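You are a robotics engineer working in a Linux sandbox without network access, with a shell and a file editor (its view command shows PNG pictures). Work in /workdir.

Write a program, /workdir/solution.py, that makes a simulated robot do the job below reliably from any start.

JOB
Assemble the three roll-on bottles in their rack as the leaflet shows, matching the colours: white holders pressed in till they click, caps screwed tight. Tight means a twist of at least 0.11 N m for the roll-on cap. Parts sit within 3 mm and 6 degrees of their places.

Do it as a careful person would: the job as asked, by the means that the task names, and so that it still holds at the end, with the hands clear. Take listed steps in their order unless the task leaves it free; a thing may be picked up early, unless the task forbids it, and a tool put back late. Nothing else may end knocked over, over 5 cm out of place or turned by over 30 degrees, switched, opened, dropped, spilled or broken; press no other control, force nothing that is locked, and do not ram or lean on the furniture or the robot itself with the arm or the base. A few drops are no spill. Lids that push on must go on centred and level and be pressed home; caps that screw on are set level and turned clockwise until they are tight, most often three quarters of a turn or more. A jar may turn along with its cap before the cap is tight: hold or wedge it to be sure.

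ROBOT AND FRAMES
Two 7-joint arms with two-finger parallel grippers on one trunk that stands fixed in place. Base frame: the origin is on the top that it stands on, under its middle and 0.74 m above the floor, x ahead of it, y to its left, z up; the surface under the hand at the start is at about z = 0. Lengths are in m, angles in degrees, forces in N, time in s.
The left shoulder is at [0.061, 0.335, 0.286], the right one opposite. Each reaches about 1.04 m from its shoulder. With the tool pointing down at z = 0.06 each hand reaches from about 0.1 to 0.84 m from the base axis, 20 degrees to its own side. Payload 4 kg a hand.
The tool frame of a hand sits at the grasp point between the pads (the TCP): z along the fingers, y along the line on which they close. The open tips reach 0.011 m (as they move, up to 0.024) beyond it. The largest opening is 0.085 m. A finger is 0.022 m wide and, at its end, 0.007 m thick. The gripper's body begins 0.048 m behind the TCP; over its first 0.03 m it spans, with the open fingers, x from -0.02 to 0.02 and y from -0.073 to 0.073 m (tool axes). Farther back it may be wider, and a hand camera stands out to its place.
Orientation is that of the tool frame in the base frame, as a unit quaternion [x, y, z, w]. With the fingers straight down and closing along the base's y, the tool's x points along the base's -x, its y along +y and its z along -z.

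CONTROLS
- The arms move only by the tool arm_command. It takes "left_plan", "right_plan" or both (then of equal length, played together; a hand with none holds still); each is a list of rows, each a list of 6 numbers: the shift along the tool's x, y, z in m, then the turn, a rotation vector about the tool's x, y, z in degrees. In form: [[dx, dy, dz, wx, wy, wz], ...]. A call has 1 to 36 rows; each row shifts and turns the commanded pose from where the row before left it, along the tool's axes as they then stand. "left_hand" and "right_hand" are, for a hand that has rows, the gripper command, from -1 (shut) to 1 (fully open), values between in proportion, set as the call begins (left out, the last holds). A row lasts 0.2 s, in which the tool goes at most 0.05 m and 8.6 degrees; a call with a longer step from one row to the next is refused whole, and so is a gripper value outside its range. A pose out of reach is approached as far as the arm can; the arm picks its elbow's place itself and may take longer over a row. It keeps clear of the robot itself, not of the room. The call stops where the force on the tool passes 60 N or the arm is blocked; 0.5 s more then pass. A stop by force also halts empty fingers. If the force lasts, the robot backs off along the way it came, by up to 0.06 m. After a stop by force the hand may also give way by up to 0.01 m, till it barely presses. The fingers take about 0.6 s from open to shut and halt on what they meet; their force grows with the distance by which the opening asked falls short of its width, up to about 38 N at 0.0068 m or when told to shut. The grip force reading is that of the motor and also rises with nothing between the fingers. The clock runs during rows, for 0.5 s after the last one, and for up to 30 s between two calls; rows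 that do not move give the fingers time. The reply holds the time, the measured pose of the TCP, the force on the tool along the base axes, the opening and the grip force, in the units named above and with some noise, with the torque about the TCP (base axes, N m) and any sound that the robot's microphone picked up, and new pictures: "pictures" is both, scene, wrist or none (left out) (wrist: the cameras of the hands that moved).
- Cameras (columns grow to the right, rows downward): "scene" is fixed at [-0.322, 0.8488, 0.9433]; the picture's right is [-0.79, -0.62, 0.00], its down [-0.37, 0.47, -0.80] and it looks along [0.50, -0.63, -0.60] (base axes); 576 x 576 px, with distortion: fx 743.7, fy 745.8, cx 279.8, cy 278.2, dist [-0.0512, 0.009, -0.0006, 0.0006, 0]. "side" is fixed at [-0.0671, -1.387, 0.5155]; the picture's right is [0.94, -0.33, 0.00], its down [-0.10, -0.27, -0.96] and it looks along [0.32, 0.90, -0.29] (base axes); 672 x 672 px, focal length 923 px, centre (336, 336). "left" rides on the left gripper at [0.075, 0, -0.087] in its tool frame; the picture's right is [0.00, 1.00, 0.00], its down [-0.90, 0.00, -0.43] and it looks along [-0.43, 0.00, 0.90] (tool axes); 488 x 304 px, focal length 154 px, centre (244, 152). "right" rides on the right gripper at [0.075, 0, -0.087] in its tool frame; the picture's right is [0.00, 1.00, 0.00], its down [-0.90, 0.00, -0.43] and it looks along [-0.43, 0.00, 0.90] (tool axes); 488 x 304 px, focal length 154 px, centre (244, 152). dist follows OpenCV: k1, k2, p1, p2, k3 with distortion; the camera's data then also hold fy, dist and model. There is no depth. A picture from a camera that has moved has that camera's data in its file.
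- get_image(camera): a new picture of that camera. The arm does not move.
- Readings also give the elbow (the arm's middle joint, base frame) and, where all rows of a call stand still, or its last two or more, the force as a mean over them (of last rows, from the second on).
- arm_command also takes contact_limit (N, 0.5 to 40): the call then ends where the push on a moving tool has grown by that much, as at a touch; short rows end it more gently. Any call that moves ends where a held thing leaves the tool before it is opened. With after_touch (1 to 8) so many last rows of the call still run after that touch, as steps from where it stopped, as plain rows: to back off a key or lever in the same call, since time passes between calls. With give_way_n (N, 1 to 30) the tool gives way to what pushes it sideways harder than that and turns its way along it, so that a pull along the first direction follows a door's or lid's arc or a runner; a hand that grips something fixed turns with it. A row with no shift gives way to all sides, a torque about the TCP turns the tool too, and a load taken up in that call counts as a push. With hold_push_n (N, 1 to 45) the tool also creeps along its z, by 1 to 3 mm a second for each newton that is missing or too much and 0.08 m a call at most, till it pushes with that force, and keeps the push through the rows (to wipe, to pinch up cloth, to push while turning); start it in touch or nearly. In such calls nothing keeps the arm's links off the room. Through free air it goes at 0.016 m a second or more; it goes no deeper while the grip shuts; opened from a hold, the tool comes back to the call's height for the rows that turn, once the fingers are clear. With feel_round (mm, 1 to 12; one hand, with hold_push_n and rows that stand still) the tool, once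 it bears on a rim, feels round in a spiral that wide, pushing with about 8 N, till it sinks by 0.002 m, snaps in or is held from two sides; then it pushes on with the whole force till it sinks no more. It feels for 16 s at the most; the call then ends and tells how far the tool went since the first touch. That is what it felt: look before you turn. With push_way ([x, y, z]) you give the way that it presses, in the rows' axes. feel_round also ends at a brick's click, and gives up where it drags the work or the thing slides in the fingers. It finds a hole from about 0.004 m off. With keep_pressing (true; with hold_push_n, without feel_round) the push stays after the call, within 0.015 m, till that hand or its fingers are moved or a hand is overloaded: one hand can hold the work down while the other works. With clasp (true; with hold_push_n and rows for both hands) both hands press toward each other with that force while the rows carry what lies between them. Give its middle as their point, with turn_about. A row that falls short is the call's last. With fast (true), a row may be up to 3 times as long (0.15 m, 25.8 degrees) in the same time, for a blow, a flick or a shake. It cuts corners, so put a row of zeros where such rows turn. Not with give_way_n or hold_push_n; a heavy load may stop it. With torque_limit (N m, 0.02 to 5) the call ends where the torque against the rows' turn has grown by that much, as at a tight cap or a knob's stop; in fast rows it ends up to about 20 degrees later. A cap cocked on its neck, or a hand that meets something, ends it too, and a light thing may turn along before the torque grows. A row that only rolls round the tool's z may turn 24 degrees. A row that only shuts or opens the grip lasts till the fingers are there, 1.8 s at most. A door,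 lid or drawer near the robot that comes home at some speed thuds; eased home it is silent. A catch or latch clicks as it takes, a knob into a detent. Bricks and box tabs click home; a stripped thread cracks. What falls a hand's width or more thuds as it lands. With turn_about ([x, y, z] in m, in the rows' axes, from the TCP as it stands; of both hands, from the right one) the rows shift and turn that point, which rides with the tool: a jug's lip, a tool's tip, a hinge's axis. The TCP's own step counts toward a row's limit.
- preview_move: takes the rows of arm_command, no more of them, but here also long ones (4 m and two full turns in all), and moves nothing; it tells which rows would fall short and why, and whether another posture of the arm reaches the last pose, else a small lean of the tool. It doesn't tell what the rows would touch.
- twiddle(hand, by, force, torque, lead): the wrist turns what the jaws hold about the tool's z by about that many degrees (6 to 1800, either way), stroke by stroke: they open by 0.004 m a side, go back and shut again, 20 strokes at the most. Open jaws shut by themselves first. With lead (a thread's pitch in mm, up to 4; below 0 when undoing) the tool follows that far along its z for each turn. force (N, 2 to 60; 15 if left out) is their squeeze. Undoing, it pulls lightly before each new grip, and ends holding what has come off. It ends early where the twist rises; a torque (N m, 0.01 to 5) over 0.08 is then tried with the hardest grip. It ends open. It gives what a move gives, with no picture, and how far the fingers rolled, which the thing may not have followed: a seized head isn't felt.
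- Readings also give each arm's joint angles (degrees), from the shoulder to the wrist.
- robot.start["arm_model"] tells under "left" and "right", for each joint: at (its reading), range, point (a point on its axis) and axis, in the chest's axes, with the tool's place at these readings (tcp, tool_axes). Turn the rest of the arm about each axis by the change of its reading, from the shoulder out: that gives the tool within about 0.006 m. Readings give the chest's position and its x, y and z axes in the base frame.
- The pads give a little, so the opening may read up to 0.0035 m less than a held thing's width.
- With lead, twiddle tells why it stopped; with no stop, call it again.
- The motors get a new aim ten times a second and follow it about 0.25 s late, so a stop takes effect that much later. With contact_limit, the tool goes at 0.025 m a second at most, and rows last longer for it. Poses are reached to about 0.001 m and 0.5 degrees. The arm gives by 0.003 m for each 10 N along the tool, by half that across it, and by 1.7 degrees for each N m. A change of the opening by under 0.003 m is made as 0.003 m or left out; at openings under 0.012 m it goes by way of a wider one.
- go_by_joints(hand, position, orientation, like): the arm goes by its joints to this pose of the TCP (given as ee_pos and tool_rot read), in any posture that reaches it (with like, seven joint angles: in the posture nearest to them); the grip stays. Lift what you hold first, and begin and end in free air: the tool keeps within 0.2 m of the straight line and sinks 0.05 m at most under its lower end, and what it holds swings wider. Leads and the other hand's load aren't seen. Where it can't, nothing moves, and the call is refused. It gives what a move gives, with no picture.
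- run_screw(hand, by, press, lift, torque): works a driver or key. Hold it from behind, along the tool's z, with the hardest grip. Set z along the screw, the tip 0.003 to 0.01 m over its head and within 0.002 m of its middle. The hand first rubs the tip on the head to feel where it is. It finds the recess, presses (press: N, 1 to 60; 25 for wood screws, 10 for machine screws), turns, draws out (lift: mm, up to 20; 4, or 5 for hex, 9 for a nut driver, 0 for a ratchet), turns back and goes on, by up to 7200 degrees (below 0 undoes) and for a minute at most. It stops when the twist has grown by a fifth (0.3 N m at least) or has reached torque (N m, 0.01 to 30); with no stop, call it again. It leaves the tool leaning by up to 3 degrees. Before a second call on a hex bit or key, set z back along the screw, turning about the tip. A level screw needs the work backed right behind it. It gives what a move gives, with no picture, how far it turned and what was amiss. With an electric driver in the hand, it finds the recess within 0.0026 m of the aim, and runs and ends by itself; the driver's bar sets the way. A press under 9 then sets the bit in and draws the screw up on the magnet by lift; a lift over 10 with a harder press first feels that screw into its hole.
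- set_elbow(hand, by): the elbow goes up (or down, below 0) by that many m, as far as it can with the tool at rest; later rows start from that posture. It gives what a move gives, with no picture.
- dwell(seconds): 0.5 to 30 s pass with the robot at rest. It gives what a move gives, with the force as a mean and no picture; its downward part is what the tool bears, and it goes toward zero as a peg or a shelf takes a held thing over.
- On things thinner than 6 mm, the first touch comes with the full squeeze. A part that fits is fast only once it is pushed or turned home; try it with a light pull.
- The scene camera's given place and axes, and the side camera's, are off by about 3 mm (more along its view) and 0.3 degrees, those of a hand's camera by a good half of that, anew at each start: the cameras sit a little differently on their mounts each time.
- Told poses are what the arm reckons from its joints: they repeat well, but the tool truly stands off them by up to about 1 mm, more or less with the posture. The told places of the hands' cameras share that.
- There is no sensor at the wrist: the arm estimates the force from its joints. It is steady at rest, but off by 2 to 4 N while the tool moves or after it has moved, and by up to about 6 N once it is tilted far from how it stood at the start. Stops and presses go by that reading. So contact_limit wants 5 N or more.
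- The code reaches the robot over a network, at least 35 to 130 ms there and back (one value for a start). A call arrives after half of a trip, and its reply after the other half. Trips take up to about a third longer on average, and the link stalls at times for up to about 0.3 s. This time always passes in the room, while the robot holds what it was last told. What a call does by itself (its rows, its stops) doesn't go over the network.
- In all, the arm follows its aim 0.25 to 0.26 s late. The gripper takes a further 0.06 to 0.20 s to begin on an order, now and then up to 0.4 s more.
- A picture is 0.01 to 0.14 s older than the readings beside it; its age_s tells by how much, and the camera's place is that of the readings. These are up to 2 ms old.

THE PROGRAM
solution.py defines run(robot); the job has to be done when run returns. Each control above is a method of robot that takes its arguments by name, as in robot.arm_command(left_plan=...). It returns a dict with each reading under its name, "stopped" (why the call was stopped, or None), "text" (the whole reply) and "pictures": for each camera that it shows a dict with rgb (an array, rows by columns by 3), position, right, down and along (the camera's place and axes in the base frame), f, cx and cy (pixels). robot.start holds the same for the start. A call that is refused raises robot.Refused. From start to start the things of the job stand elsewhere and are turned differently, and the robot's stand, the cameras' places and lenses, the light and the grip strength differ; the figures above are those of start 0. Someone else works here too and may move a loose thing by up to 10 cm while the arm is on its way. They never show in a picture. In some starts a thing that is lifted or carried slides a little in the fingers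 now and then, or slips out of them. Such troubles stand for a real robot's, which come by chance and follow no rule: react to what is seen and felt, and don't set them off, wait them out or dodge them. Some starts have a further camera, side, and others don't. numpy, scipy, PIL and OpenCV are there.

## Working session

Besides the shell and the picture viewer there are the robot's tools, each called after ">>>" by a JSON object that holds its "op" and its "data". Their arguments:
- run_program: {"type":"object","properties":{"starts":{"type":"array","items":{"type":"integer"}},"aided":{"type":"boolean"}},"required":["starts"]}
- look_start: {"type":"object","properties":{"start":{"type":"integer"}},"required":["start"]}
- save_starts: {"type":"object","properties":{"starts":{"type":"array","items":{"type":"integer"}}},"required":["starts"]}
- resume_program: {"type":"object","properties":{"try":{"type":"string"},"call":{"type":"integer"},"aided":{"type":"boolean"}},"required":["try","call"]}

Start 0 reads:
t: 0.0
left_ee_pos: [0.5357, 0.0915, 0.2965]
left_tool_rot: [0.0, 1.0, 0.0, 0.0]
left_force: [0.0, 0.0, 0.0]
left_torque: [0.0, 0.0, 0.0]
left_gripper_width: 0.0853
left_grip_force: 0.1
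left_joint angles: [12.2, 34.3, -27.9, 64.8, 15.4, 84.4, 142.7]
left_elbow: [0.2909, 0.2861, 0.6352]
right_ee_pos: [0.372, -0.271, 0.3454]
right_tool_rot: [0.001, 1.0, 0.0, 0.001]
right_force: [0.0, 0.0, 0.0]
right_torque: [0.0, 0.0, 0.0]
right_gripper_width: 0.0853
right_grip_force: 0.1
right_joint angles: [118.1, -30.6, 72.3, 100.0, 29.0, 90.0, 131.6]
right_elbow: [0.167, -0.51, 0.6509]
chest position: [-0.0001, 0.0001, 0.2858]
chest axes: [[1.0, -0.0004, 0.0], [0.0004, 1.0, 0.0], [0.0, 0.0, 1.0]]
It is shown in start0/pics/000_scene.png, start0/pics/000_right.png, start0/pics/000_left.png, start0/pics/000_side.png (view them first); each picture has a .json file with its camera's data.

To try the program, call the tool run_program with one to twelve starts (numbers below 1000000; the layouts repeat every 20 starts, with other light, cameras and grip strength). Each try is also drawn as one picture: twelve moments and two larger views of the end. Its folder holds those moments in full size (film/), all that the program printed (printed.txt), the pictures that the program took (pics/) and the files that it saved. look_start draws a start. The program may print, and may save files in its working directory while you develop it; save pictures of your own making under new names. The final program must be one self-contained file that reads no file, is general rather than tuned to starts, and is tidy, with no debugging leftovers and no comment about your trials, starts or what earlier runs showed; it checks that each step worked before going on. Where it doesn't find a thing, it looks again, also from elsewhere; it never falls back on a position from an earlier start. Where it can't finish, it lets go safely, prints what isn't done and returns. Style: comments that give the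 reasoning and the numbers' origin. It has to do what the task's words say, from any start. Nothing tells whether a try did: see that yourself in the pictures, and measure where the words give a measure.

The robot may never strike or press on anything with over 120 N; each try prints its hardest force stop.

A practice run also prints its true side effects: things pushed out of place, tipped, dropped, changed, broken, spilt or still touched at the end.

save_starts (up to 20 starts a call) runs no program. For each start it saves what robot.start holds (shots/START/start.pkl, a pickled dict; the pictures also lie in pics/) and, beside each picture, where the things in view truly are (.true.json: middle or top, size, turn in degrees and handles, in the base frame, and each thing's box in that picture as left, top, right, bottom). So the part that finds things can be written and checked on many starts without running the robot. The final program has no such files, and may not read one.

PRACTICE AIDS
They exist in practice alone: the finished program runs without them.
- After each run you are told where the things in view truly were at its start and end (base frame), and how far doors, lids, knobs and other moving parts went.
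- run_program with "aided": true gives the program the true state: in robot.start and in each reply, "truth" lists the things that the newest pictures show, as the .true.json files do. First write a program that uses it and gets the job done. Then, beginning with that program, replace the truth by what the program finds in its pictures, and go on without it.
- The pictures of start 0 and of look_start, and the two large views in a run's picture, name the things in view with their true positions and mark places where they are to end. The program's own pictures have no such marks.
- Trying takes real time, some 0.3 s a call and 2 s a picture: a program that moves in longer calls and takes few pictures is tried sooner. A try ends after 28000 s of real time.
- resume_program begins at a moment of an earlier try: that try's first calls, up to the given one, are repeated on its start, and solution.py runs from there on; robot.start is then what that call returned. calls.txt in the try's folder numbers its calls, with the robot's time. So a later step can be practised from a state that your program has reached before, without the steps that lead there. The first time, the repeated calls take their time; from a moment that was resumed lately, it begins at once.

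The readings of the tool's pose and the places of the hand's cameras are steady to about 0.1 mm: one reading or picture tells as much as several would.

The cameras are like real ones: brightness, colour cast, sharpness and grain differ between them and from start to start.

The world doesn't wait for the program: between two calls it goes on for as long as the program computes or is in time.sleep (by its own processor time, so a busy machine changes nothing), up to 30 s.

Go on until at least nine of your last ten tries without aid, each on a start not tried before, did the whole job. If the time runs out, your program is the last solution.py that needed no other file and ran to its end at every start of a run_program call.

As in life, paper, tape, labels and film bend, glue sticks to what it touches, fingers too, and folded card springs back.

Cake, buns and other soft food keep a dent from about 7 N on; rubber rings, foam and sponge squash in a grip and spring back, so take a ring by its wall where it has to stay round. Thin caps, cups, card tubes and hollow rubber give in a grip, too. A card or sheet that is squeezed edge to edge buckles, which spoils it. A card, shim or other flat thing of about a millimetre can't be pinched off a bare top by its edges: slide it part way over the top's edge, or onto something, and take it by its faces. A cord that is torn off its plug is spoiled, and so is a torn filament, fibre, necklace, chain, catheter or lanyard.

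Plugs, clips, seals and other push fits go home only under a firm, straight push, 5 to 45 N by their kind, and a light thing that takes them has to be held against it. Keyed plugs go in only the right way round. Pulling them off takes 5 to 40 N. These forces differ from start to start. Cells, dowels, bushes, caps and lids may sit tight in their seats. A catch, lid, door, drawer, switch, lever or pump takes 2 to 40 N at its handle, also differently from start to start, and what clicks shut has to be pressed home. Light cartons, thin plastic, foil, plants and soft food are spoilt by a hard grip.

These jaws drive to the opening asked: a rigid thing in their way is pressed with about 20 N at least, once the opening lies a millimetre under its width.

```bash
cd /workdir; ls -laR . | head -50; cat start0/pics/*.json; nproc; free -g; python3 -V
```

```text
.:
total 16
drwxr-xr-x  4 agent agent 4096 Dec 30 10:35 .
drwxr-xr-x 22 root  root  4096 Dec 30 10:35 ..
drwxr-xr-x  2 agent agent 4096 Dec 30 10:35 pics
drwxr-xr-x  3 agent agent 4096 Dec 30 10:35 start0

./pics:
total 8
drwxr-xr-x 2 agent agent 4096 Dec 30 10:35 .
drwxr-xr-x 4 agent agent 4096 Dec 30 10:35 ..

./start0:
total 12
drwxr-xr-x 3 agent agent 4096 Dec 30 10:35 .
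drwxr-xr-x 4 agent agent 4096 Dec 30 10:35 ..
drwxr-xr-x 2 agent agent 4096 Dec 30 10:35 pics

./start0/pics:
total 1660
drwxr-xr-x 2 agent agent   4096 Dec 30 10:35 .
drwxr-xr-x 3 agent agent   4096 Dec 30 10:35 ..
-rw-r--r-- 1 agent agent    194 Jan  1  1970 000_left.json
-rw-r--r-- 1 agent agent 243977 Jan  1  1970 000_left.png
-rw-r--r-- 1 agent agent    197 Jan  1  1970 000_right.json
-rw-r--r-- 1 agent agent 217439 Jan  1  1970 000_right.png
-rw-r--r-- 1 agent agent    277 Jan  1  1970 000_scene.json
-rw-r--r-- 1 agent agent 495740 Jan  1  1970 000_scene.png
-rw-r--r-- 1 agent agent    199 Jan  1  1970 000_side.json
-rw-r--r-- 1 agent agent 706680 Jan  1  1970 000_side.png
{"position": [0.4611, 0.0924, 0.3834], "right": [0.0015, 1.0, 0.0001], "down": [0.9024, -0.0013, 0.431], "along": [0.431, -0.0005, -0.9024], "f": 154.0, "cx": 244.0, "cy": 152.0, "age_s": 0.042}{"position": [0.2962, -0.2715, 0.4327], "right": [0.0026, 1.0, 0.0006], "down": [0.9019, -0.0025, 0.4319], "along": [0.4319, -0.0005, -0.9019], "f": 154.0, "cx": 244.0, "cy": 152.0, "age_s": 0.027}{"position": [-0.322, 0.8488, 0.9433], "right": [-0.7853, -0.6191, 0.0], "down": [-0.3716, 0.4713, -0.7999], "along": [0.4952, -0.6282, -0.6002], "f": 743.7, "cx": 279.8, "cy": 278.2, "fy": 745.8, "dist": [-0.0512, 0.009, -0.0006, 0.0006, 0], "model": "radial", "age_s": 0.091}{"position": [-0.0671, -1.387, 0.5155], "right": [0.9431, -0.3325, 0.0], "down": [-0.0962, -0.2728, -0.9573], "along": [0.3183, 0.9028, -0.2892], "f": 922.7, "cx": 336.0, "cy": 336.0, "age_s": 0.046}2
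               total        used        free      shared  buff/cache   available
Mem:               3           0           3           0           0           3
Swap:              0           0           0
Python 3.13.15
```

View /workdir/start0/pics/000_scene.png

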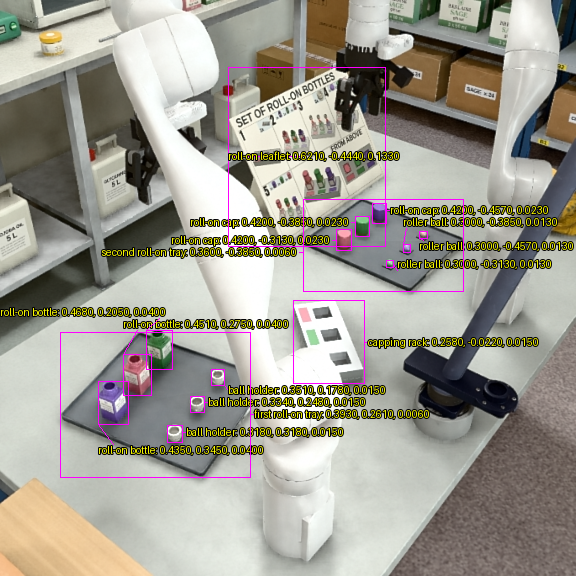

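View /workdir/start0/pics/000_right.png

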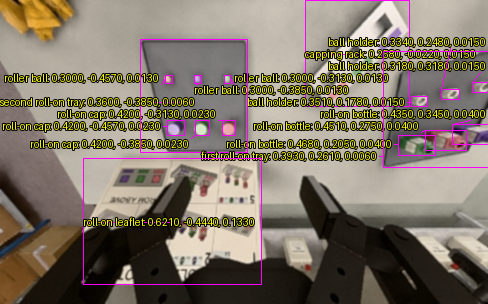

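View /workdir/start0/pics/000_left.png

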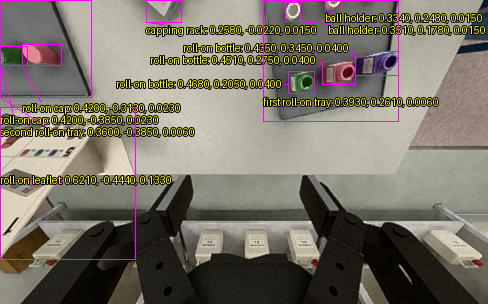

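View /workdir/start0/pics/000_side.png

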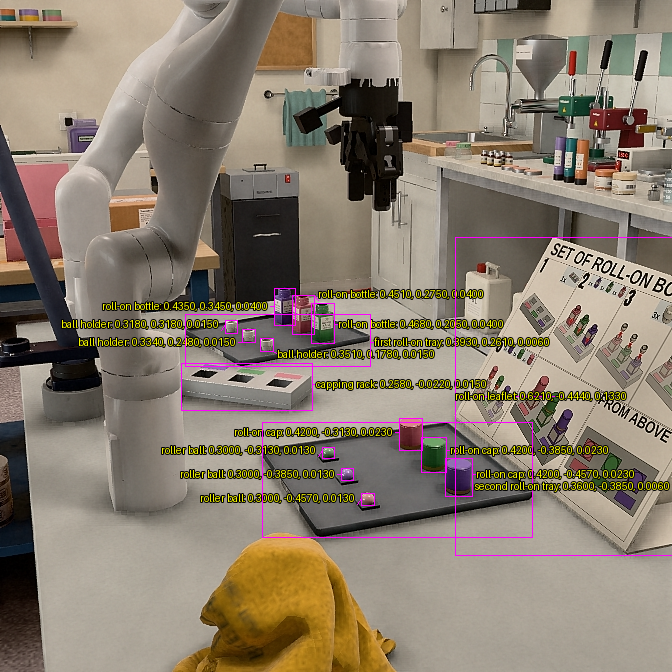

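>>> {"op": "save_starts", "data": {"starts": [0,1,2,3,4,5,6,7,8,9,10,11,12,13,14,15,16,17,18,19]}}

```text
shots/0: start.pkl, pics/000_scene.true.json, pics/000_right.true.json, pics/000_left.true.json, pics/000_side.true.json
shots/1: start.pkl, pics/000_scene.true.json, pics/000_right.true.json, pics/000_left.true.json, pics/000_side.true.json
shots/2: start.pkl, pics/000_scene.true.json, pics/000_right.true.json, pics/000_left.true.json, pics/000_side.true.json
shots/3: start.pkl, pics/000_scene.true.json, pics/000_right.true.json, pics/000_left.true.json, pics/000_side.true.json
shots/4: start.pkl, pics/000_scene.true.json, pics/000_right.true.json, pics/000_left.true.json, pics/000_side.true.json
shots/5: start.pkl, pics/000_scene.true.json, pics/000_right.true.json, pics/000_left.true.json, pics/000_side.true.json
shots/6: start.pkl, pics/000_scene.true.json, pics/000_right.true.json, pics/000_left.true.json, pics/000_side.true.json
shots/7: start.pkl, pics/000_scene.true.json, pics/000_right.true.json, pics/000_left.true.json, pics/000_side.true.json
shots/8: start.pkl, pics/000_scene.true.json, pics/000_right.true.json, pics/000_left.true.json, pics/000_side.true.json
shots/9: start.pkl, pics/000_scene.true.json, pics/000_right.true.json, pics/000_left.true.json, pics/000_side.true.json
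shots/10: start.pkl, pics/000_scene.true.json, pics/000_right.true.json, pics/000_left.true.json, pics/000_side.true.json
shots/11: start.pkl, pics/000_scene.true.json, pics/000_right.true.json, pics/000_left.true.json, pics/000_side.true.json
shots/12: start.pkl, pics/000_scene.true.json, pics/000_right.true.json, pics/000_left.true.json, pics/000_side.true.json
shots/13: start.pkl, pics/000_scene.true.json, pics/000_right.true.json, pics/000_left.true.json, pics/000_side.true.json
shots/14: start.pkl, pics/000_scene.true.json, pics/000_right.true.json, pics/000_left.true.json, pics/000_side.true.json
shots/15: start.pkl, pics/000_scene.true.json, pics/000_right.true.json, pics/000_left.true.json, pics/000_side.true.json
shots/16: start.pkl, pics/000_scene.true.json, pics/000_right.true.json, pics/000_left.true.json, pics/000_side.true.json
shots/17: start.pkl, pics/000_scene.true.json, pics/000_right.true.json, pics/000_left.true.json, pics/000_side.true.json
shots/18: start.pkl, pics/000_scene.true.json, pics/000_right.true.json, pics/000_left.true.json, pics/000_side.true.json
shots/19: start.pkl, pics/000_scene.true.json, pics/000_right.true.json, pics/000_left.true.json, pics/000_side.true.json
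```

```bash
cd /workdir; ls -R shots | head -40; cat shots/0/pics/*scene.true.json
```

```text
shots:
0
1
10
11
12
13
14
15
16
17
18
19
2
3
4
5
6
7
8
9

shots/0:
pics
start.pkl

shots/0/pics:
000_left.json
000_left.png
000_left.true.json
000_right.json
000_right.png
000_right.true.json
000_scene.json
000_scene.png
000_scene.true.json
000_side.json
000_side.png
000_side.true.json

{"time_s": 0.0, "things": [{"name": "capping rack", "centre": [0.258, -0.022, 0.015], "size": [0.2, 0.084, 0.03], "yaw": 140.0, "tilt": 0, "foot_top_z": [0.0, 0.03], "box": [293, 300, 364, 383]}, {"name": "roll-on bottle", "centre": [0.451, 0.275, 0.04], "size": [0.032, 0.032, 0.069], "yaw": -77.0, "tilt": 0, "foot_top_z": [0.005, 0.074], "box": [123, 354, 151, 395]}, {"name": "roller ball", "centre": [0.3, -0.457, 0.013], "size": [0.016, 0.016, 0.016], "yaw": -90.0, "tilt": 0, "foot_top_z": [0.005, 0.021], "box": [419, 231, 427, 238]}, {"name": "roll-on bottle", "centre": [0.468, 0.205, 0.04], "size": [0.032, 0.032, 0.069], "yaw": -77.0, "tilt": 0, "foot_top_z": [0.005, 0.074], "box": [146, 330, 172, 369]}, {"name": "roller ball", "centre": [0.3, -0.313, 0.013], "size": [0.016, 0.016, 0.016], "yaw": -90.0, "tilt": 0, "foot_top_z": [0.005, 0.021], "box": [386, 260, 393, 267]}, {"name": "roll-on bottle", "centre": [0.435, 0.345, 0.04], "size": [0.032, 0.032, 0.069], "yaw": -77.0, "tilt": 0, "foot_top_z": [0.005, 0.074], "box": [98, 381, 128, 424]}, {"name": "roller ball", "centre": [0.3, -0.385, 0.013], "size": [0.016, 0.016, 0.016], "yaw": -90.0, "tilt": 0, "foot_top_z": [0.005, 0.021], "box": [403, 244, 410, 252]}, {"name": "ball holder", "centre": [0.318, 0.318, 0.015], "size": [0.023, 0.023, 0.02], "yaw": -77.0, "tilt": 0, "foot_top_z": [0.005, 0.025], "box": [167, 425, 182, 442]}, {"name":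 "roll-on cap", "centre": [0.42, -0.313, 0.023], "size": [0.031, 0.031, 0.036], "yaw": -90.0, "tilt": 0, "foot_top_z": [0.005, 0.041], "box": [336, 229, 351, 250]}, {"name": "ball holder", "centre": [0.334, 0.248, 0.015], "size": [0.023, 0.023, 0.02], "yaw": -77.0, "tilt": 0, "foot_top_z": [0.005, 0.025], "box": [190, 396, 204, 412]}, {"name": "roll-on cap", "centre": [0.42, -0.385, 0.023], "size": [0.031, 0.031, 0.036], "yaw": -90.0, "tilt": 0, "foot_top_z": [0.005, 0.041], "box": [355, 216, 369, 236]}, {"name": "ball holder", "centre": [0.351, 0.178, 0.015], "size": [0.023, 0.023, 0.02], "yaw": -77.0, "tilt": 0, "foot_top_z": [0.005, 0.025], "box": [211, 369, 224, 385]}, {"name": "roll-on cap", "centre": [0.42, -0.457, 0.023], "size": [0.031, 0.031, 0.036], "yaw": -90.0, "tilt": 0, "foot_top_z": [0.005, 0.041], "box": [372, 203, 386, 223]}, {"name": "second roll-on tray", "centre": [0.36, -0.385, 0.006], "size": [0.24, 0.28, 0.012], "yaw": -90.0, "tilt": 0, "foot_top_z": [0.0, 0.012], "box": [303, 199, 463, 291]}, {"name": "first roll-on tray", "centre": [0.393, 0.261, 0.006], "size": [0.24, 0.28, 0.012], "yaw": -77.0, "tilt": 0, "foot_top_z": [0.0, 0.012], "box": [60, 332, 250, 477]}, {"name": "roll-on leaflet", "centre": [0.621, -0.444, 0.133], "size": [0.42, 0.193, 0.265], "yaw": -91.0, "tilt": 0, "foot_top_z": [0.0, 0.265], "box": [228, 67, 385, 246]}]}
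```

```bash
cd /workdir; mkdir -p w; cat > w/mont.py <<'E'
import pickle, numpy as np, cv2, json, glob
from PIL import Image
for cam in ['scene','side','left','right']:
    ims=[]
    for s in range(20):
        d=pickle.load(open(f'shots/{s}/start.pkl','rb'))
        if cam in d['pictures']:
            im=d['pictures'][cam]['rgb'].copy()
        else:
            im=np.zeros_like(ims[0])
        if ims and im.shape!=ims[0].shape: 
            print(cam,s,im.shape); im=cv2.resize(im,ims[0].shape[1::-1])
        cv2.putText(im,str(s),(5,25),0,1,(255,0,0),2)
        ims.append(im)
    if cam in('scene','side'):
        for k in range(0,20,6):
            sub=ims[k:k+6]
            while len(sub)<6: sub.append(np.zeros_like(ims[0]))
            Image.fromarray(np.vstack([np.hstack(sub[:3]),np.hstack(sub[3:])])).save(f'w/m_{cam}_{k}.png')
    else:
        Image.fromarray(np.vstack([np.hstack(ims[i:i+4]) for i in range(0,20,4)])).save(f'w/m_{cam}.png')
d=pickle.load(open('shots/0/start.pkl','rb'))
for k,v in d.items():
    if k!='pictures': print(k,':',v)
for s in range(20):
    d=pickle.load(open(f'shots/{s}/start.pkl','rb'))
    th={}
    for f in glob.glob(f'shots/{s}/pics/*.true.json'):
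        for t in json.load(open(f))['things']:
            th[(t['name'],tuple(t['centre']))]=t
    print('---',s,d['left_ee_pos'],d['right_ee_pos'],list(d['pictures']), d['pictures']['scene']['position'], d['pictures']['left']['f'],d['pictures']['right']['f'])
    for k in sorted(th):
        t=th[k]; print('   ',t['name'],t['centre'],t['size'],t['yaw'])
E
python3 w/mont.py > w/mont.txt; head -c 14000 w/mont.txt
```

```text
stopped : None
text : t: 0.0
left_ee_pos: [0.5357, 0.0915, 0.2965]
left_tool_rot: [0.0, 1.0, 0.0, 0.0]
left_force: [0.0, 0.0, 0.0]
left_torque: [0.0, 0.0, 0.0]
left_gripper_width: 0.0853
left_grip_force: 0.1
left_joint angles: [12.2, 34.3, -27.9, 64.8, 15.4, 84.4, 142.7]
left_elbow: [0.2909, 0.2861, 0.6352]
right_ee_pos: [0.372, -0.271, 0.3454]
right_tool_rot: [0.001, 1.0, 0.0, 0.001]
right_force: [0.0, 0.0, 0.0]
right_torque: [0.0, 0.0, 0.0]
right_gripper_width: 0.0853
right_grip_force: 0.1
right_joint angles: [118.1, -30.6, 72.3, 100.0, 29.0, 90.0, 131.6]
right_elbow: [0.167, -0.51, 0.6509]
chest position: [-0.0001, 0.0001, 0.2858]
chest axes: [[1.0, -0.0004, 0.0], [0.0004, 1.0, 0.0], [0.0, 0.0, 1.0]]
t : 0.0
left_ee_pos : [0.5357, 0.0915, 0.2965]
left_tool_rot : [0.0, 1.0, 0.0, 0.0]
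left_force : [0.0, 0.0, 0.0]
left_torque : [0.0, 0.0, 0.0]
left_gripper_width : 0.0853
left_grip_force : 0.1
left_joint angles : [12.2, 34.3, -27.9, 64.8, 15.4, 84.4, 142.7]
left_elbow : [0.2909, 0.2861, 0.6352]
right_ee_pos : [0.372, -0.271, 0.3454]
right_tool_rot : [0.001, 1.0, 0.0, 0.001]
right_force : [0.0, 0.0, 0.0]
right_torque : [0.0, 0.0, 0.0]
right_gripper_width : 0.0853
right_grip_force : 0.1
right_joint angles : [118.1, -30.6, 72.3, 100.0, 29.0, 90.0, 131.6]
right_elbow : [0.167, -0.51, 0.6509]
chest position : [-0.0001, 0.0001, 0.2858]
chest axes : [[1.0, -0.0004, 0.0], [0.0004, 1.0, 0.0], [0.0, 0.0, 1.0]]
arm_model : {'left': {'at': [12.16, 34.28, -27.88, 64.75, 15.35, 84.37, 142.72], 'range': [[-175.0, 175.0], [-126.0, 126.0], [-175.0, 175.0], [2.0, 145.0], [-175.0, 175.0], [-117.0, 117.0], [-175.0, 175.0]], 'point': [[0.06, 0.33, -0.1283], [0.0611, 0.3353, 0.0], [0.1783, 0.3165, 0.1739], [0.2906, 0.2866, 0.3494], [0.4519, 0.1559, 0.3307], [0.5357, 0.0918, 0.3203], [0.5356, 0.0917, 0.1528]], 'axis': [[0.0, 0.0, -1.0], [0.2106, 0.9776, 0.0], [0.5506, -0.1186, 0.8263], [0.5639, 0.7827, -0.2634], [0.7916, -0.6032, -0.0979], [0.6061, 0.7954, 0.0001], [0.0002, -0.0001, -1.0]], 'slides': [False, False, False, False, False, False, False], 'tcp': [0.5357, 0.0917, 0.0108], 'tool_axes': [[-1.0, 0.0004, -0.0002], [0.0004, 1.0, -0.0001], [0.0002, -0.0001, -1.0]]}, 'right': {'at': [118.08, -30.61, 72.32, 100.03, 29.05, 90.05, 131.58], 'range': [[-175.0, 175.0], [-126.0, 126.0], [-175.0, 175.0], [2.0, 145.0], [-175.0, 175.0], [-117.0, 117.0], [-175.0, 175.0]], 'point': [[0.06, -0.33, -0.1283], [0.0647, -0.3275, 0.0], [0.1208, -0.419, 0.1811], [0.167, -0.5098, 0.3653], [0.3015, -0.3504, 0.3688], [0.3718, -0.2712, 0.3691], [0.3719, -0.2709, 0.2016]], 'axis': [[0.0, 0.0, 1.0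], [-0.8823, -0.4706, 0.0], [-0.2397, 0.4493, -0.8606], [-0.6538, 0.5806, 0.4852], [-0.6649, -0.7469, -0.0023], [-0.7469, 0.6649, -0.0004], [-0.0013, -0.0008, 1.0]], 'slides': [False, False, False, False, False, False, False], 'tcp': [0.372, -0.2708, 0.0596], 'tool_axes': [[-1.0, 0.0017, -0.0013], [0.0017, 1.0, 0.0008], [0.0013, 0.0008, -1.0]]}}
--- 0 [0.5357, 0.0915, 0.2965] [0.372, -0.271, 0.3454] ['scene', 'right', 'left', 'side'] [-0.322   0.8488  0.9433] 154.0 154.0
    ball holder [0.318, 0.318, 0.015] [0.023, 0.023, 0.02] -77.0
    ball holder [0.334, 0.248, 0.015] [0.023, 0.023, 0.02] -77.0
    ball holder [0.351, 0.178, 0.015] [0.023, 0.023, 0.02] -77.0
    capping rack [0.258, -0.022, 0.015] [0.2, 0.084, 0.03] 140.0
    first roll-on tray [0.393, 0.261, 0.006] [0.24, 0.28, 0.012] -77.0
    roll-on bottle [0.435, 0.345, 0.04] [0.032, 0.032, 0.069] -77.0
    roll-on bottle [0.451, 0.275, 0.04] [0.032, 0.032, 0.069] -77.0
    roll-on bottle [0.468, 0.205, 0.04] [0.032, 0.032, 0.069] -77.0
    roll-on cap [0.42, -0.457, 0.023] [0.031, 0.031, 0.036] -90.0
    roll-on cap [0.42, -0.385, 0.023] [0.031, 0.031, 0.036] -90.0
    roll-on cap [0.42, -0.313, 0.023] [0.031, 0.031, 0.036] -90.0
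    roll-on leaflet [0.621, -0.444, 0.133] [0.42, 0.193, 0.265] -91.0
    roller ball [0.3, -0.457, 0.013] [0.016, 0.016, 0.016] -90.0
    roller ball [0.3, -0.385, 0.013] [0.016, 0.016, 0.016] -90.0
    roller ball [0.3, -0.313, 0.013] [0.016, 0.016, 0.016] -90.0
    second roll-on tray [0.36, -0.385, 0.006] [0.24, 0.28, 0.012] -90.0
--- 1 [0.4384, 0.1398, 0.3531] [0.4052, -0.2176, 0.3509] ['scene', 'right', 'left', 'side'] [-0.3904 -1.0292  0.9077] 154.0 154.0
    ball holder [0.295, 0.346, 0.015] [0.023, 0.023, 0.02] -96.0
    ball holder [0.303, 0.418, 0.015] [0.023, 0.023, 0.02] -96.0
    ball holder [0.311, 0.489, 0.015] [0.023, 0.023, 0.02] -96.0
    capping rack [0.14, -0.039, 0.015] [0.2, 0.084, 0.03] 69.0
    first roll-on tray [0.363, 0.411, 0.006] [0.24, 0.28, 0.012] -96.0
    roll-on bottle [0.415, 0.333, 0.04] [0.032, 0.032, 0.069] -96.0
    roll-on bottle [0.422, 0.405, 0.04] [0.032, 0.032, 0.069] -96.0
    roll-on bottle [0.43, 0.477, 0.04] [0.032, 0.032, 0.069] -96.0
    roll-on cap [0.356, -0.225, 0.023] [0.031, 0.031, 0.036] -87.0
    roll-on cap [0.36, -0.296, 0.023] [0.031, 0.031, 0.036] -87.0
    roll-on cap [0.364, -0.368, 0.023] [0.031, 0.031, 0.036] -87.0
    roll-on leaflet [0.56, -0.33, 0.133] [0.42, 0.193, 0.265] -90.0
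    roller ball [0.237, -0.231, 0.013] [0.016, 0.016, 0.016] -87.0
    roller ball [0.24, -0.303, 0.013] [0.016, 0.016, 0.016] -87.0
    roller ball [0.244, -0.375, 0.013] [0.016, 0.016, 0.016] -87.0
    second roll-on tray [0.3, -0.3, 0.006] [0.24, 0.28, 0.012] -87.0
--- 2 [0.4399, 0.133, 0.3452] [0.4484, -0.3071, 0.3216] ['scene', 'right', 'left', 'side'] [-0.4347  0.7362  1.0842] 154.0 154.0
    ball holder [0.34, 0.283, 0.015] [0.023, 0.023, 0.02] -118.0
    ball holder [0.374, 0.347, 0.015] [0.023, 0.023, 0.02] -118.0
    ball holder [0.408, 0.41, 0.015] [0.023, 0.023, 0.02] -118.0
    capping rack [0.194, -0.018, 0.015] [0.2, 0.084, 0.03] -97.0
    first roll-on tray [0.427, 0.318, 0.006] [0.24, 0.28, 0.012] -118.0
    roll-on bottle [0.446, 0.226, 0.04] [0.032, 0.032, 0.069] -118.0
    roll-on bottle [0.48, 0.29, 0.04] [0.032, 0.032, 0.069] -118.0
    roll-on bottle [0.514, 0.353, 0.04] [0.032, 0.032, 0.069] -118.0
    roll-on cap [0.42, -0.407, 0.023] [0.031, 0.031, 0.036] -90.0
    roll-on cap [0.42, -0.335, 0.023] [0.031, 0.031, 0.036] -90.0
    roll-on cap [0.42, -0.263, 0.023] [0.031, 0.031, 0.036] -90.0
    roll-on leaflet [0.616, -0.379, 0.133] [0.42, 0.193, 0.265] -92.0
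    roller ball [0.3, -0.407, 0.013] [0.016, 0.016, 0.016] -90.0
    roller ball [0.3, -0.335, 0.013] [0.016, 0.016, 0.016] -90.0
    roller ball [0.3, -0.263, 0.013] [0.016, 0.016, 0.016] -90.0
    second roll-on tray [0.36, -0.335, 0.006] [0.24, 0.28, 0.012] -90.0
--- 3 [0.3652, 0.0918, 0.3478] [0.4974, -0.2201, 0.2885] ['scene', 'right', 'left', 'side'] [-0.1541  0.6319  0.8432] 154.0 154.0
    ball holder [0.278, 0.377, 0.015] [0.023, 0.023, 0.02] -76.0
    ball holder [0.295, 0.307, 0.015] [0.023, 0.023, 0.02] -76.0
    ball holder [0.312, 0.238, 0.015] [0.023, 0.023, 0.02] -76.0
    capping rack [0.173, 0.017, 0.015] [0.2, 0.084, 0.03] -60.0
    first roll-on tray [0.353, 0.322, 0.006] [0.24, 0.28, 0.012] -76.0
    roll-on bottle [0.394, 0.406, 0.04] [0.032, 0.032, 0.069] -76.0
    roll-on bottle [0.411, 0.336, 0.04] [0.032, 0.032, 0.069] -76.0
    roll-on bottle [0.429, 0.266, 0.04] [0.032, 0.032, 0.069] -76.0
    roll-on cap [0.36, -0.417, 0.023] [0.031, 0.031, 0.036] -91.0
    roll-on cap [0.361, -0.345, 0.023] [0.031, 0.031, 0.036] -91.0
    roll-on cap [0.363, -0.273, 0.023] [0.031, 0.031, 0.036] -91.0
    roll-on leaflet [0.568, -0.4, 0.133] [0.42, 0.193, 0.265] -91.0
    roller ball [0.24, -0.415, 0.013] [0.016, 0.016, 0.016] -91.0
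    roller ball [0.241, -0.343, 0.013] [0.016, 0.016, 0.016] -91.0
    roller ball [0.243, -0.271, 0.013] [0.016, 0.016, 0.016] -91.0
    second roll-on tray [0.301, -0.344, 0.006] [0.24, 0.28, 0.012] -91.0
--- 4 [0.4224, 0.1825, 0.3245] [0.4221, -0.1825, 0.2969] ['scene', 'right', 'left', 'side'] [-0.0952  0.6482  0.8966] 154.0 154.0
    ball holder [0.295, 0.419, 0.015] [0.023, 0.023, 0.02] -75.0
    ball holder [0.314, 0.35, 0.015] [0.023, 0.023, 0.02] -75.0
    ball holder [0.333, 0.28, 0.015] [0.023, 0.023, 0.02] -75.0
    capping rack [0.195, 0.052, 0.015] [0.2, 0.084, 0.03] 113.0
    first roll-on tray [0.372, 0.366, 0.006] [0.24, 0.28, 0.012] -75.0
    roll-on bottle [0.411, 0.451, 0.04] [0.032, 0.032, 0.069] -75.0
    roll-on bottle [0.43, 0.382, 0.04] [0.032, 0.032, 0.069] -75.0
    roll-on bottle [0.449, 0.312, 0.04] [0.032, 0.032, 0.069] -75.0
    roll-on cap [0.367, -0.392, 0.023] [0.031, 0.031, 0.036] -90.0
    roll-on cap [0.368, -0.32, 0.023] [0.031, 0.031, 0.036] -90.0
    roll-on cap [0.368, -0.248, 0.023] [0.031, 0.031, 0.036] -90.0
    roll-on leaflet [0.56, -0.33, 0.133] [0.42, 0.193, 0.265] -90.0
    roller ball [0.247, -0.391, 0.013] [0.016, 0.016, 0.016] -90.0
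    roller ball [0.248, -0.319, 0.013] [0.016, 0.016, 0.016] -90.0
    roller ball [0.248, -0.247, 0.013] [0.016, 0.016, 0.016] -90.0
    second roll-on tray [0.308, -0.32, 0.006] [0.24, 0.28, 0.012] -90.0
--- 5 [0.4654, 0.281, 0.357] [0.3742, -0.0357, 0.3536] ['scene', 'right', 'left', 'side'] [-0.3593  0.6908  1.2887] 154.0 154.0
    ball holder [0.258, 0.391, 0.015] [0.023, 0.023, 0.02] -99.0
    ball holder [0.269, 0.462, 0.015] [0.023, 0.023, 0.02] -99.0
    ball holder [0.281, 0.533, 0.015] [0.023, 0.023, 0.02] -99.0
    capping rack [0.178, 0.035, 0.015] [0.2, 0.084, 0.03] -93.0
    first roll-on tray [0.329, 0.453, 0.006] [0.24, 0.28, 0.012] -99.0
    roll-on bottle [0.377, 0.372, 0.04] [0.032, 0.032, 0.069] -99.0
    roll-on bottle [0.388, 0.443, 0.04] [0.032, 0.032, 0.069] -99.0
    roll-on bottle [0.399, 0.514, 0.04] [0.032, 0.032, 0.069] -99.0
    roll-on cap [0.355, -0.309, 0.023] [0.031, 0.031, 0.036] -91.0
    roll-on cap [0.357, -0.237, 0.023] [0.031, 0.031, 0.036] -91.0
    roll-on cap [0.359, -0.165, 0.023] [0.031, 0.031, 0.036] -91.0
    roll-on leaflet [0.567, -0.316, 0.133] [0.42, 0.193, 0.265] -90.0
    roller ball [0.236, -0.306, 0.013] [0.016, 0.016, 0.016] -91.0
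    roller ball [0.237, -0.234, 0.013] [0.016, 0.016, 0.016] -91.0
    roller ball [0.239, -0.163, 0.013] [0.016, 0.016, 0.016] -91.0
    second roll-on tray [0.297, -0.236, 0.006] [0.24, 0.28, 0.012] -91.0
--- 6 [0.4042, 0.2188, 0.2911] [0.4883, -0.2382, 0.3064] ['scene', 'right', 'left', 'side'] [-0.5935  0.8439  0.861 ] 154.0 154.0
    ball holder [0.26, 0.282, 0.015] [0.023, 0.023, 0.02] -93.0
    ball holder [0.264, 0.354, 0.015] [0.023, 0.023, 0.02] -93.0
    ball holder [0.267, 0.426, 0.015] [0.023, 0.023, 0.02] -93.0
    capping rack [0.17, 0.038, 0.015] [0.2, 0.084, 0.03] 92.0
    first roll-on tray [0.324, 0.351, 0.006] [0.24, 0.28, 0.012] -93.0
    roll-on bottle [0.38, 0.276, 0.04] [0.032, 0.032, 0.069] -93.0
    roll-on bottle [0.383, 0.348, 0.04] [0.032, 0.032, 0.069] -93.0
    roll-on bottle [0.387, 0.42, 0.04] [0.032, 0.032, 0.069] -93.0
    roll-on cap [0.356, -0.212, 0.023] [0.031, 0.031, 0.036] -90.0
    roll-on cap [0.357, -0.356, 0.023] [0.031, 0.031, 0.036] -90.0
    roll-on cap [0.357, -0.284, 0.023] [0.031, 0.031, 0.036] -90.0
    roll-on leaflet [0.57, -0.359, 0.133] [0.42, 0.193, 0.265] -89.0
    roller ball [0.236, -0.212, 0.013] [0.016, 0.016, 0.016] -90.0
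    roller ball [0.237, -0.356, 0.013] [0.016, 0.016, 0.016] -90.0
    roller ball [0.237, -0.284, 0.013] [0.016, 0.016, 0.016] -90.0
    second roll-on tray [0.297, -0.284, 0.006] [0.24, 0.28, 0.012] -90.0
--- 7 [0.4236, 0.4588, 0.3195] [0.3747, -0.0326, 0.3447] ['scene', 'right', 'left', 'side'] [0.4982 1.0115 0.4039] 154.0 154.0
    ball holder [0.291, 0.52, 0.015] [0.023, 0.023, 0.02] -87.0
    ball holder [0.295, 0.448, 0.015] [0.023, 0.023, 0.02] -87.0
    ball holder [0.299, 0.376, 0.015] [0.023, 0.023, 0.02] -87.0
    capping rack [0.212, 0.196, 0.015] [0.2, 0.084, 0.03] -149.0
    first roll-on tray [0.355, 0.451, 0.006] [0.24, 0.28, 0.012] -87.0
    roll-on bottle [0.411, 0.526, 0.04] [0.032, 0.032, 0.069] -87.0
    roll-on bottle [0.415, 0.454, 0.04] [0.032, 0.032, 0.069] -87.0
    roll-on bottle [0.419, 0.382, 0.04] [0.032, 0.032, 0.069] -87.0
    roll-on cap [0.365, -0.31, 0.023] [0.031, 0.031, 0.036] -90.0
    roll-on cap [0.365, -0.238, 0.023] [0.031, 0.031, 0.036] -90.0
    roll-on cap [0.365, -0.166, 0.023] [0.031, 0.031, 0.036] -90.0
    roll-on leaflet [0.57, -0.308, 0.133] [0.42, 0.193, 0.265] -90.0
    roller ball [0.245, -0.31, 0.013] [0.016, 0.016, 0.016] -90.0
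    roller ball [0.245, -0.238, 0.013] [0.016, 0.016, 0.016] -90.0
    roller ball [0.245, -0.166, 0.013] [0.016, 0.016, 0.016] -90.0
    second roll-on tray [0.305, -0.238, 0.006] [0.24, 0.28, 0.012] -90.0
--- 8 [0.5417, 0.0507, 0.2982] [0.5152, -0.4147, 0.2591] ['scene', 'right', 'left', 'side'] [-0.3048  0.6043  0.7483] 154.0 154.0
    ball holder [0.306, 0.405, 0.015] [0.023, 0.023, 0.02] -77.0
    ball holder [0.322, 0.334, 0.015] [0.023, 0.023, 0.02] -77.0
    ball holder [0.338, 0.264, 0.015] [0.023, 0.023, 0.02] -77.0
    capping rack [0.23, -0.108, 0.015] [0.2, 0.084, 0.03] -1.0
    first roll-on tray [0.381, 0.348, 0.006] [0.24, 0.28, 0.012] -77.0
    roll-on bottle [0.423, 0.431, 0.04] [0.032, 0.032, 0.069] -77.0
    roll-on bottle [0.439, 0.361, 0.04] [0.032, 0.032, 0.069] -77.0
    roll-on bottle [0.455, 0.291, 0.04] [0.032, 0.032, 0.069] -77.0
    roll-on cap [0.407, -0.467, 0.023] [0.031, 0.031, 0.036] -93.0
    roll-on cap [0.41, -0.395, 0.023] [0.031, 0.031, 0.036] -93.0
    roll-on cap [0.413, -0.323, 0.023] [0.031, 0.031, 0.036] -93.0
    roll-on leaflet [0.612, -0.383, 0.133] [0.42, 0.193, 0.265] -89.0
    roller ball [0.287, -0.461, 0.013] [0.016, 0.016, 0.016] -93.0
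    roller ball [0.29, -0.389, 0.013] [0.016, 0.016, 0.016] -93.0
    roller ball [0.293, -0.317, 0.013] [0.016, 0.016, 0.016] -93.0
    second roll-on tray [0.35, -0.392, 0.006] [0.24, 0.28, 0.012] -93.0
--- 9 [0.3915, 0.2421, 0.356] [0.5356, -0.0896, 0.2887] ['scene', 'right', 'left', 'side'] [-0.2307  1.0452  0.9288] 154.0 154.0
    ball holder [0.251, 0.348, 0.015] [0.023, 0.023, 0.02] -91.0
    ball holder [0.252, 0.42, 0.015
```

```bash
cd /workdir; grep -E "^---|rack|tray|leaflet" w/mont.txt | cut -c1-150 | sed -n '45,200p'; ls w
```

```text
    second roll-on tray [0.35, -0.392, 0.006] [0.24, 0.28, 0.012] -93.0
--- 9 [0.3915, 0.2421, 0.356] [0.5356, -0.0896, 0.2887] ['scene', 'right', 'left', 'side'] [-0.2307  1.0452  0.9288] 154.0 154.0
    capping rack [0.211, 0.034, 0.015] [0.2, 0.084, 0.03] -55.0
    first roll-on tray [0.312, 0.419, 0.006] [0.24, 0.28, 0.012] -91.0
    roll-on leaflet [0.566, -0.314, 0.133] [0.42, 0.193, 0.265] -92.0
    second roll-on tray [0.3, -0.269, 0.006] [0.24, 0.28, 0.012] -86.0
--- 10 [0.4643, 0.5919, 0.287] [0.3758, 0.0221, 0.285] ['scene', 'right', 'left', 'side'] [0.1692 1.469  0.4982] 154.0 154.0
    capping rack [0.218, 0.139, 0.015] [0.2, 0.084, 0.03] -95.0
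    first roll-on tray [0.402, 0.543, 0.006] [0.24, 0.28, 0.012] -90.0
    roll-on leaflet [0.566, -0.261, 0.133] [0.42, 0.193, 0.265] -91.0
    second roll-on tray [0.298, -0.183, 0.006] [0.24, 0.28, 0.012] -92.0
--- 11 [0.499, 0.3615, 0.3299] [0.4514, -0.086, 0.3231] ['scene', 'right', 'left', 'side'] [-0.4481 -0.8249  0.983 ] 154.0 154.0
    capping rack [0.222, 0.103, 0.015] [0.2, 0.084, 0.03] 88.0
    first roll-on tray [0.357, 0.379, 0.006] [0.24, 0.28, 0.012] -73.0
    roll-on leaflet [0.568, -0.308, 0.133] [0.42, 0.193, 0.265] -91.0
    second roll-on tray [0.31, -0.285, 0.006] [0.24, 0.28, 0.012] -90.0
--- 12 [0.4255, 0.1733, 0.343] [0.4297, -0.1619, 0.2497] ['scene', 'right', 'left', 'side'] [-0.5773  0.8336  0.8936] 154.0 154.0
    capping rack [0.207, 0.084, 0.015] [0.2, 0.084, 0.03] 112.0
    first roll-on tray [0.333, 0.368, 0.006] [0.24, 0.28, 0.012] -90.0
    roll-on leaflet [0.56, -0.33, 0.133] [0.42, 0.193, 0.265] -90.0
    second roll-on tray [0.295, -0.319, 0.006] [0.24, 0.28, 0.012] -93.0
--- 13 [0.4385, 0.3211, 0.3156] [0.3725, -0.0577, 0.3016] ['scene', 'right', 'left', 'side'] [-0.3334  0.7267  0.7071] 154.0 154.0
    capping rack [0.208, 0.01, 0.015] [0.2, 0.084, 0.03] 142.0
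    first roll-on tray [0.399, 0.444, 0.006] [0.24, 0.28, 0.012] -95.0
    roll-on leaflet [0.615, -0.256, 0.133] [0.42, 0.193, 0.265] -89.0
    second roll-on tray [0.36, -0.235, 0.006] [0.24, 0.28, 0.012] -90.0
--- 14 [0.5411, 0.0471, 0.302] [0.3569, -0.2893, 0.335] ['scene', 'right', 'left', 'side'] [-0.5554 -0.8689  0.9405] 154.0 154.0
    capping rack [0.212, -0.08, 0.015] [0.2, 0.084, 0.03] 20.0
    first roll-on tray [0.346, 0.285, 0.006] [0.24, 0.28, 0.012] -115.0
    roll-on leaflet [0.56, -0.43, 0.133] [0.42, 0.193, 0.265] -90.0
    second roll-on tray [0.302, -0.377, 0.006] [0.24, 0.28, 0.012] -92.0
--- 15 [0.4285, 0.1669, 0.3472] [0.4859, -0.2439, 0.2638] ['scene', 'right', 'left', 'side'] [-0.2544  0.6045  0.8832] 154.0 154.0
    capping rack [0.183, -0.01, 0.015] [0.2, 0.084, 0.03] -147.0
    first roll-on tray [0.362, 0.387, 0.006] [0.24, 0.28, 0.012] -88.0
    roll-on leaflet [0.618, -0.386, 0.133] [0.42, 0.193, 0.265] -90.0
    second roll-on tray [0.36, -0.386, 0.006] [0.24, 0.28, 0.012] -90.0
--- 16 [0.4567, 0.0584, 0.256] [0.436, -0.4507, 0.2914] ['scene', 'right', 'left', 'side'] [0.6683 0.0275 1.4954] 154.0 154.0
    capping rack [0.197, -0.057, 0.015] [0.2, 0.084, 0.03] -34.0
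    first roll-on tray [0.417, 0.249, 0.006] [0.24, 0.28, 0.012] -113.0
    roll-on leaflet [0.617, -0.49, 0.133] [0.42, 0.193, 0.265] -92.0
    second roll-on tray [0.35, -0.441, 0.006] [0.24, 0.28, 0.012] -88.0
--- 17 [0.422, 0.1825, 0.2572] [0.3651, -0.0918, 0.3411] ['scene', 'right', 'left', 'side'] [-0.2387  0.581   0.9312] 154.0 154.0
    capping rack [0.2, -0.005, 0.015] [0.2, 0.084, 0.03] -37.0
    first roll-on tray [0.386, 0.414, 0.006] [0.24, 0.28, 0.012] -111.0
    roll-on leaflet [0.61, -0.33, 0.133] [0.42, 0.193, 0.265] -90.0
    second roll-on tray [0.353, -0.274, 0.006] [0.24, 0.28, 0.012] -88.0
--- 18 [0.4974, 0.3237, 0.2709] [0.4354, -0.1462, 0.2904] ['scene', 'right', 'left', 'side'] [-0.6551  1.0303  0.4917] 154.0 154.0
    capping rack [0.197, 0.06, 0.015] [0.2, 0.084, 0.03] -83.0
    first roll-on tray [0.348, 0.426, 0.006] [0.24, 0.28, 0.012] -90.0
    roll-on leaflet [0.568, -0.33, 0.133] [0.42, 0.193, 0.265] -91.0
    second roll-on tray [0.304, -0.299, 0.006] [0.24, 0.28, 0.012] -90.0
--- 19 [0.4516, 0.0866, 0.2894] [0.3786, -0.2609, 0.3561] ['scene', 'right', 'left', 'side'] [-0.0569  0.5623  0.9061] 154.0 154.0
    capping rack [0.252, -0.055, 0.015] [0.2, 0.084, 0.03] 172.0
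    first roll-on tray [0.443, 0.312, 0.006] [0.24, 0.28, 0.012] -98.0
    roll-on leaflet [0.617, -0.397, 0.133] [0.42, 0.193, 0.265] -90.0
    second roll-on tray [0.36, -0.335, 0.006] [0.24, 0.28, 0.012] -90.0
m_left.png
m_right.png
m_scene_0.png
m_scene_12.png
m_scene_18.png
m_scene_6.png
m_side_0.png
m_side_12.png
m_side_18.png
m_side_6.png
mont.py
mont.txt
```

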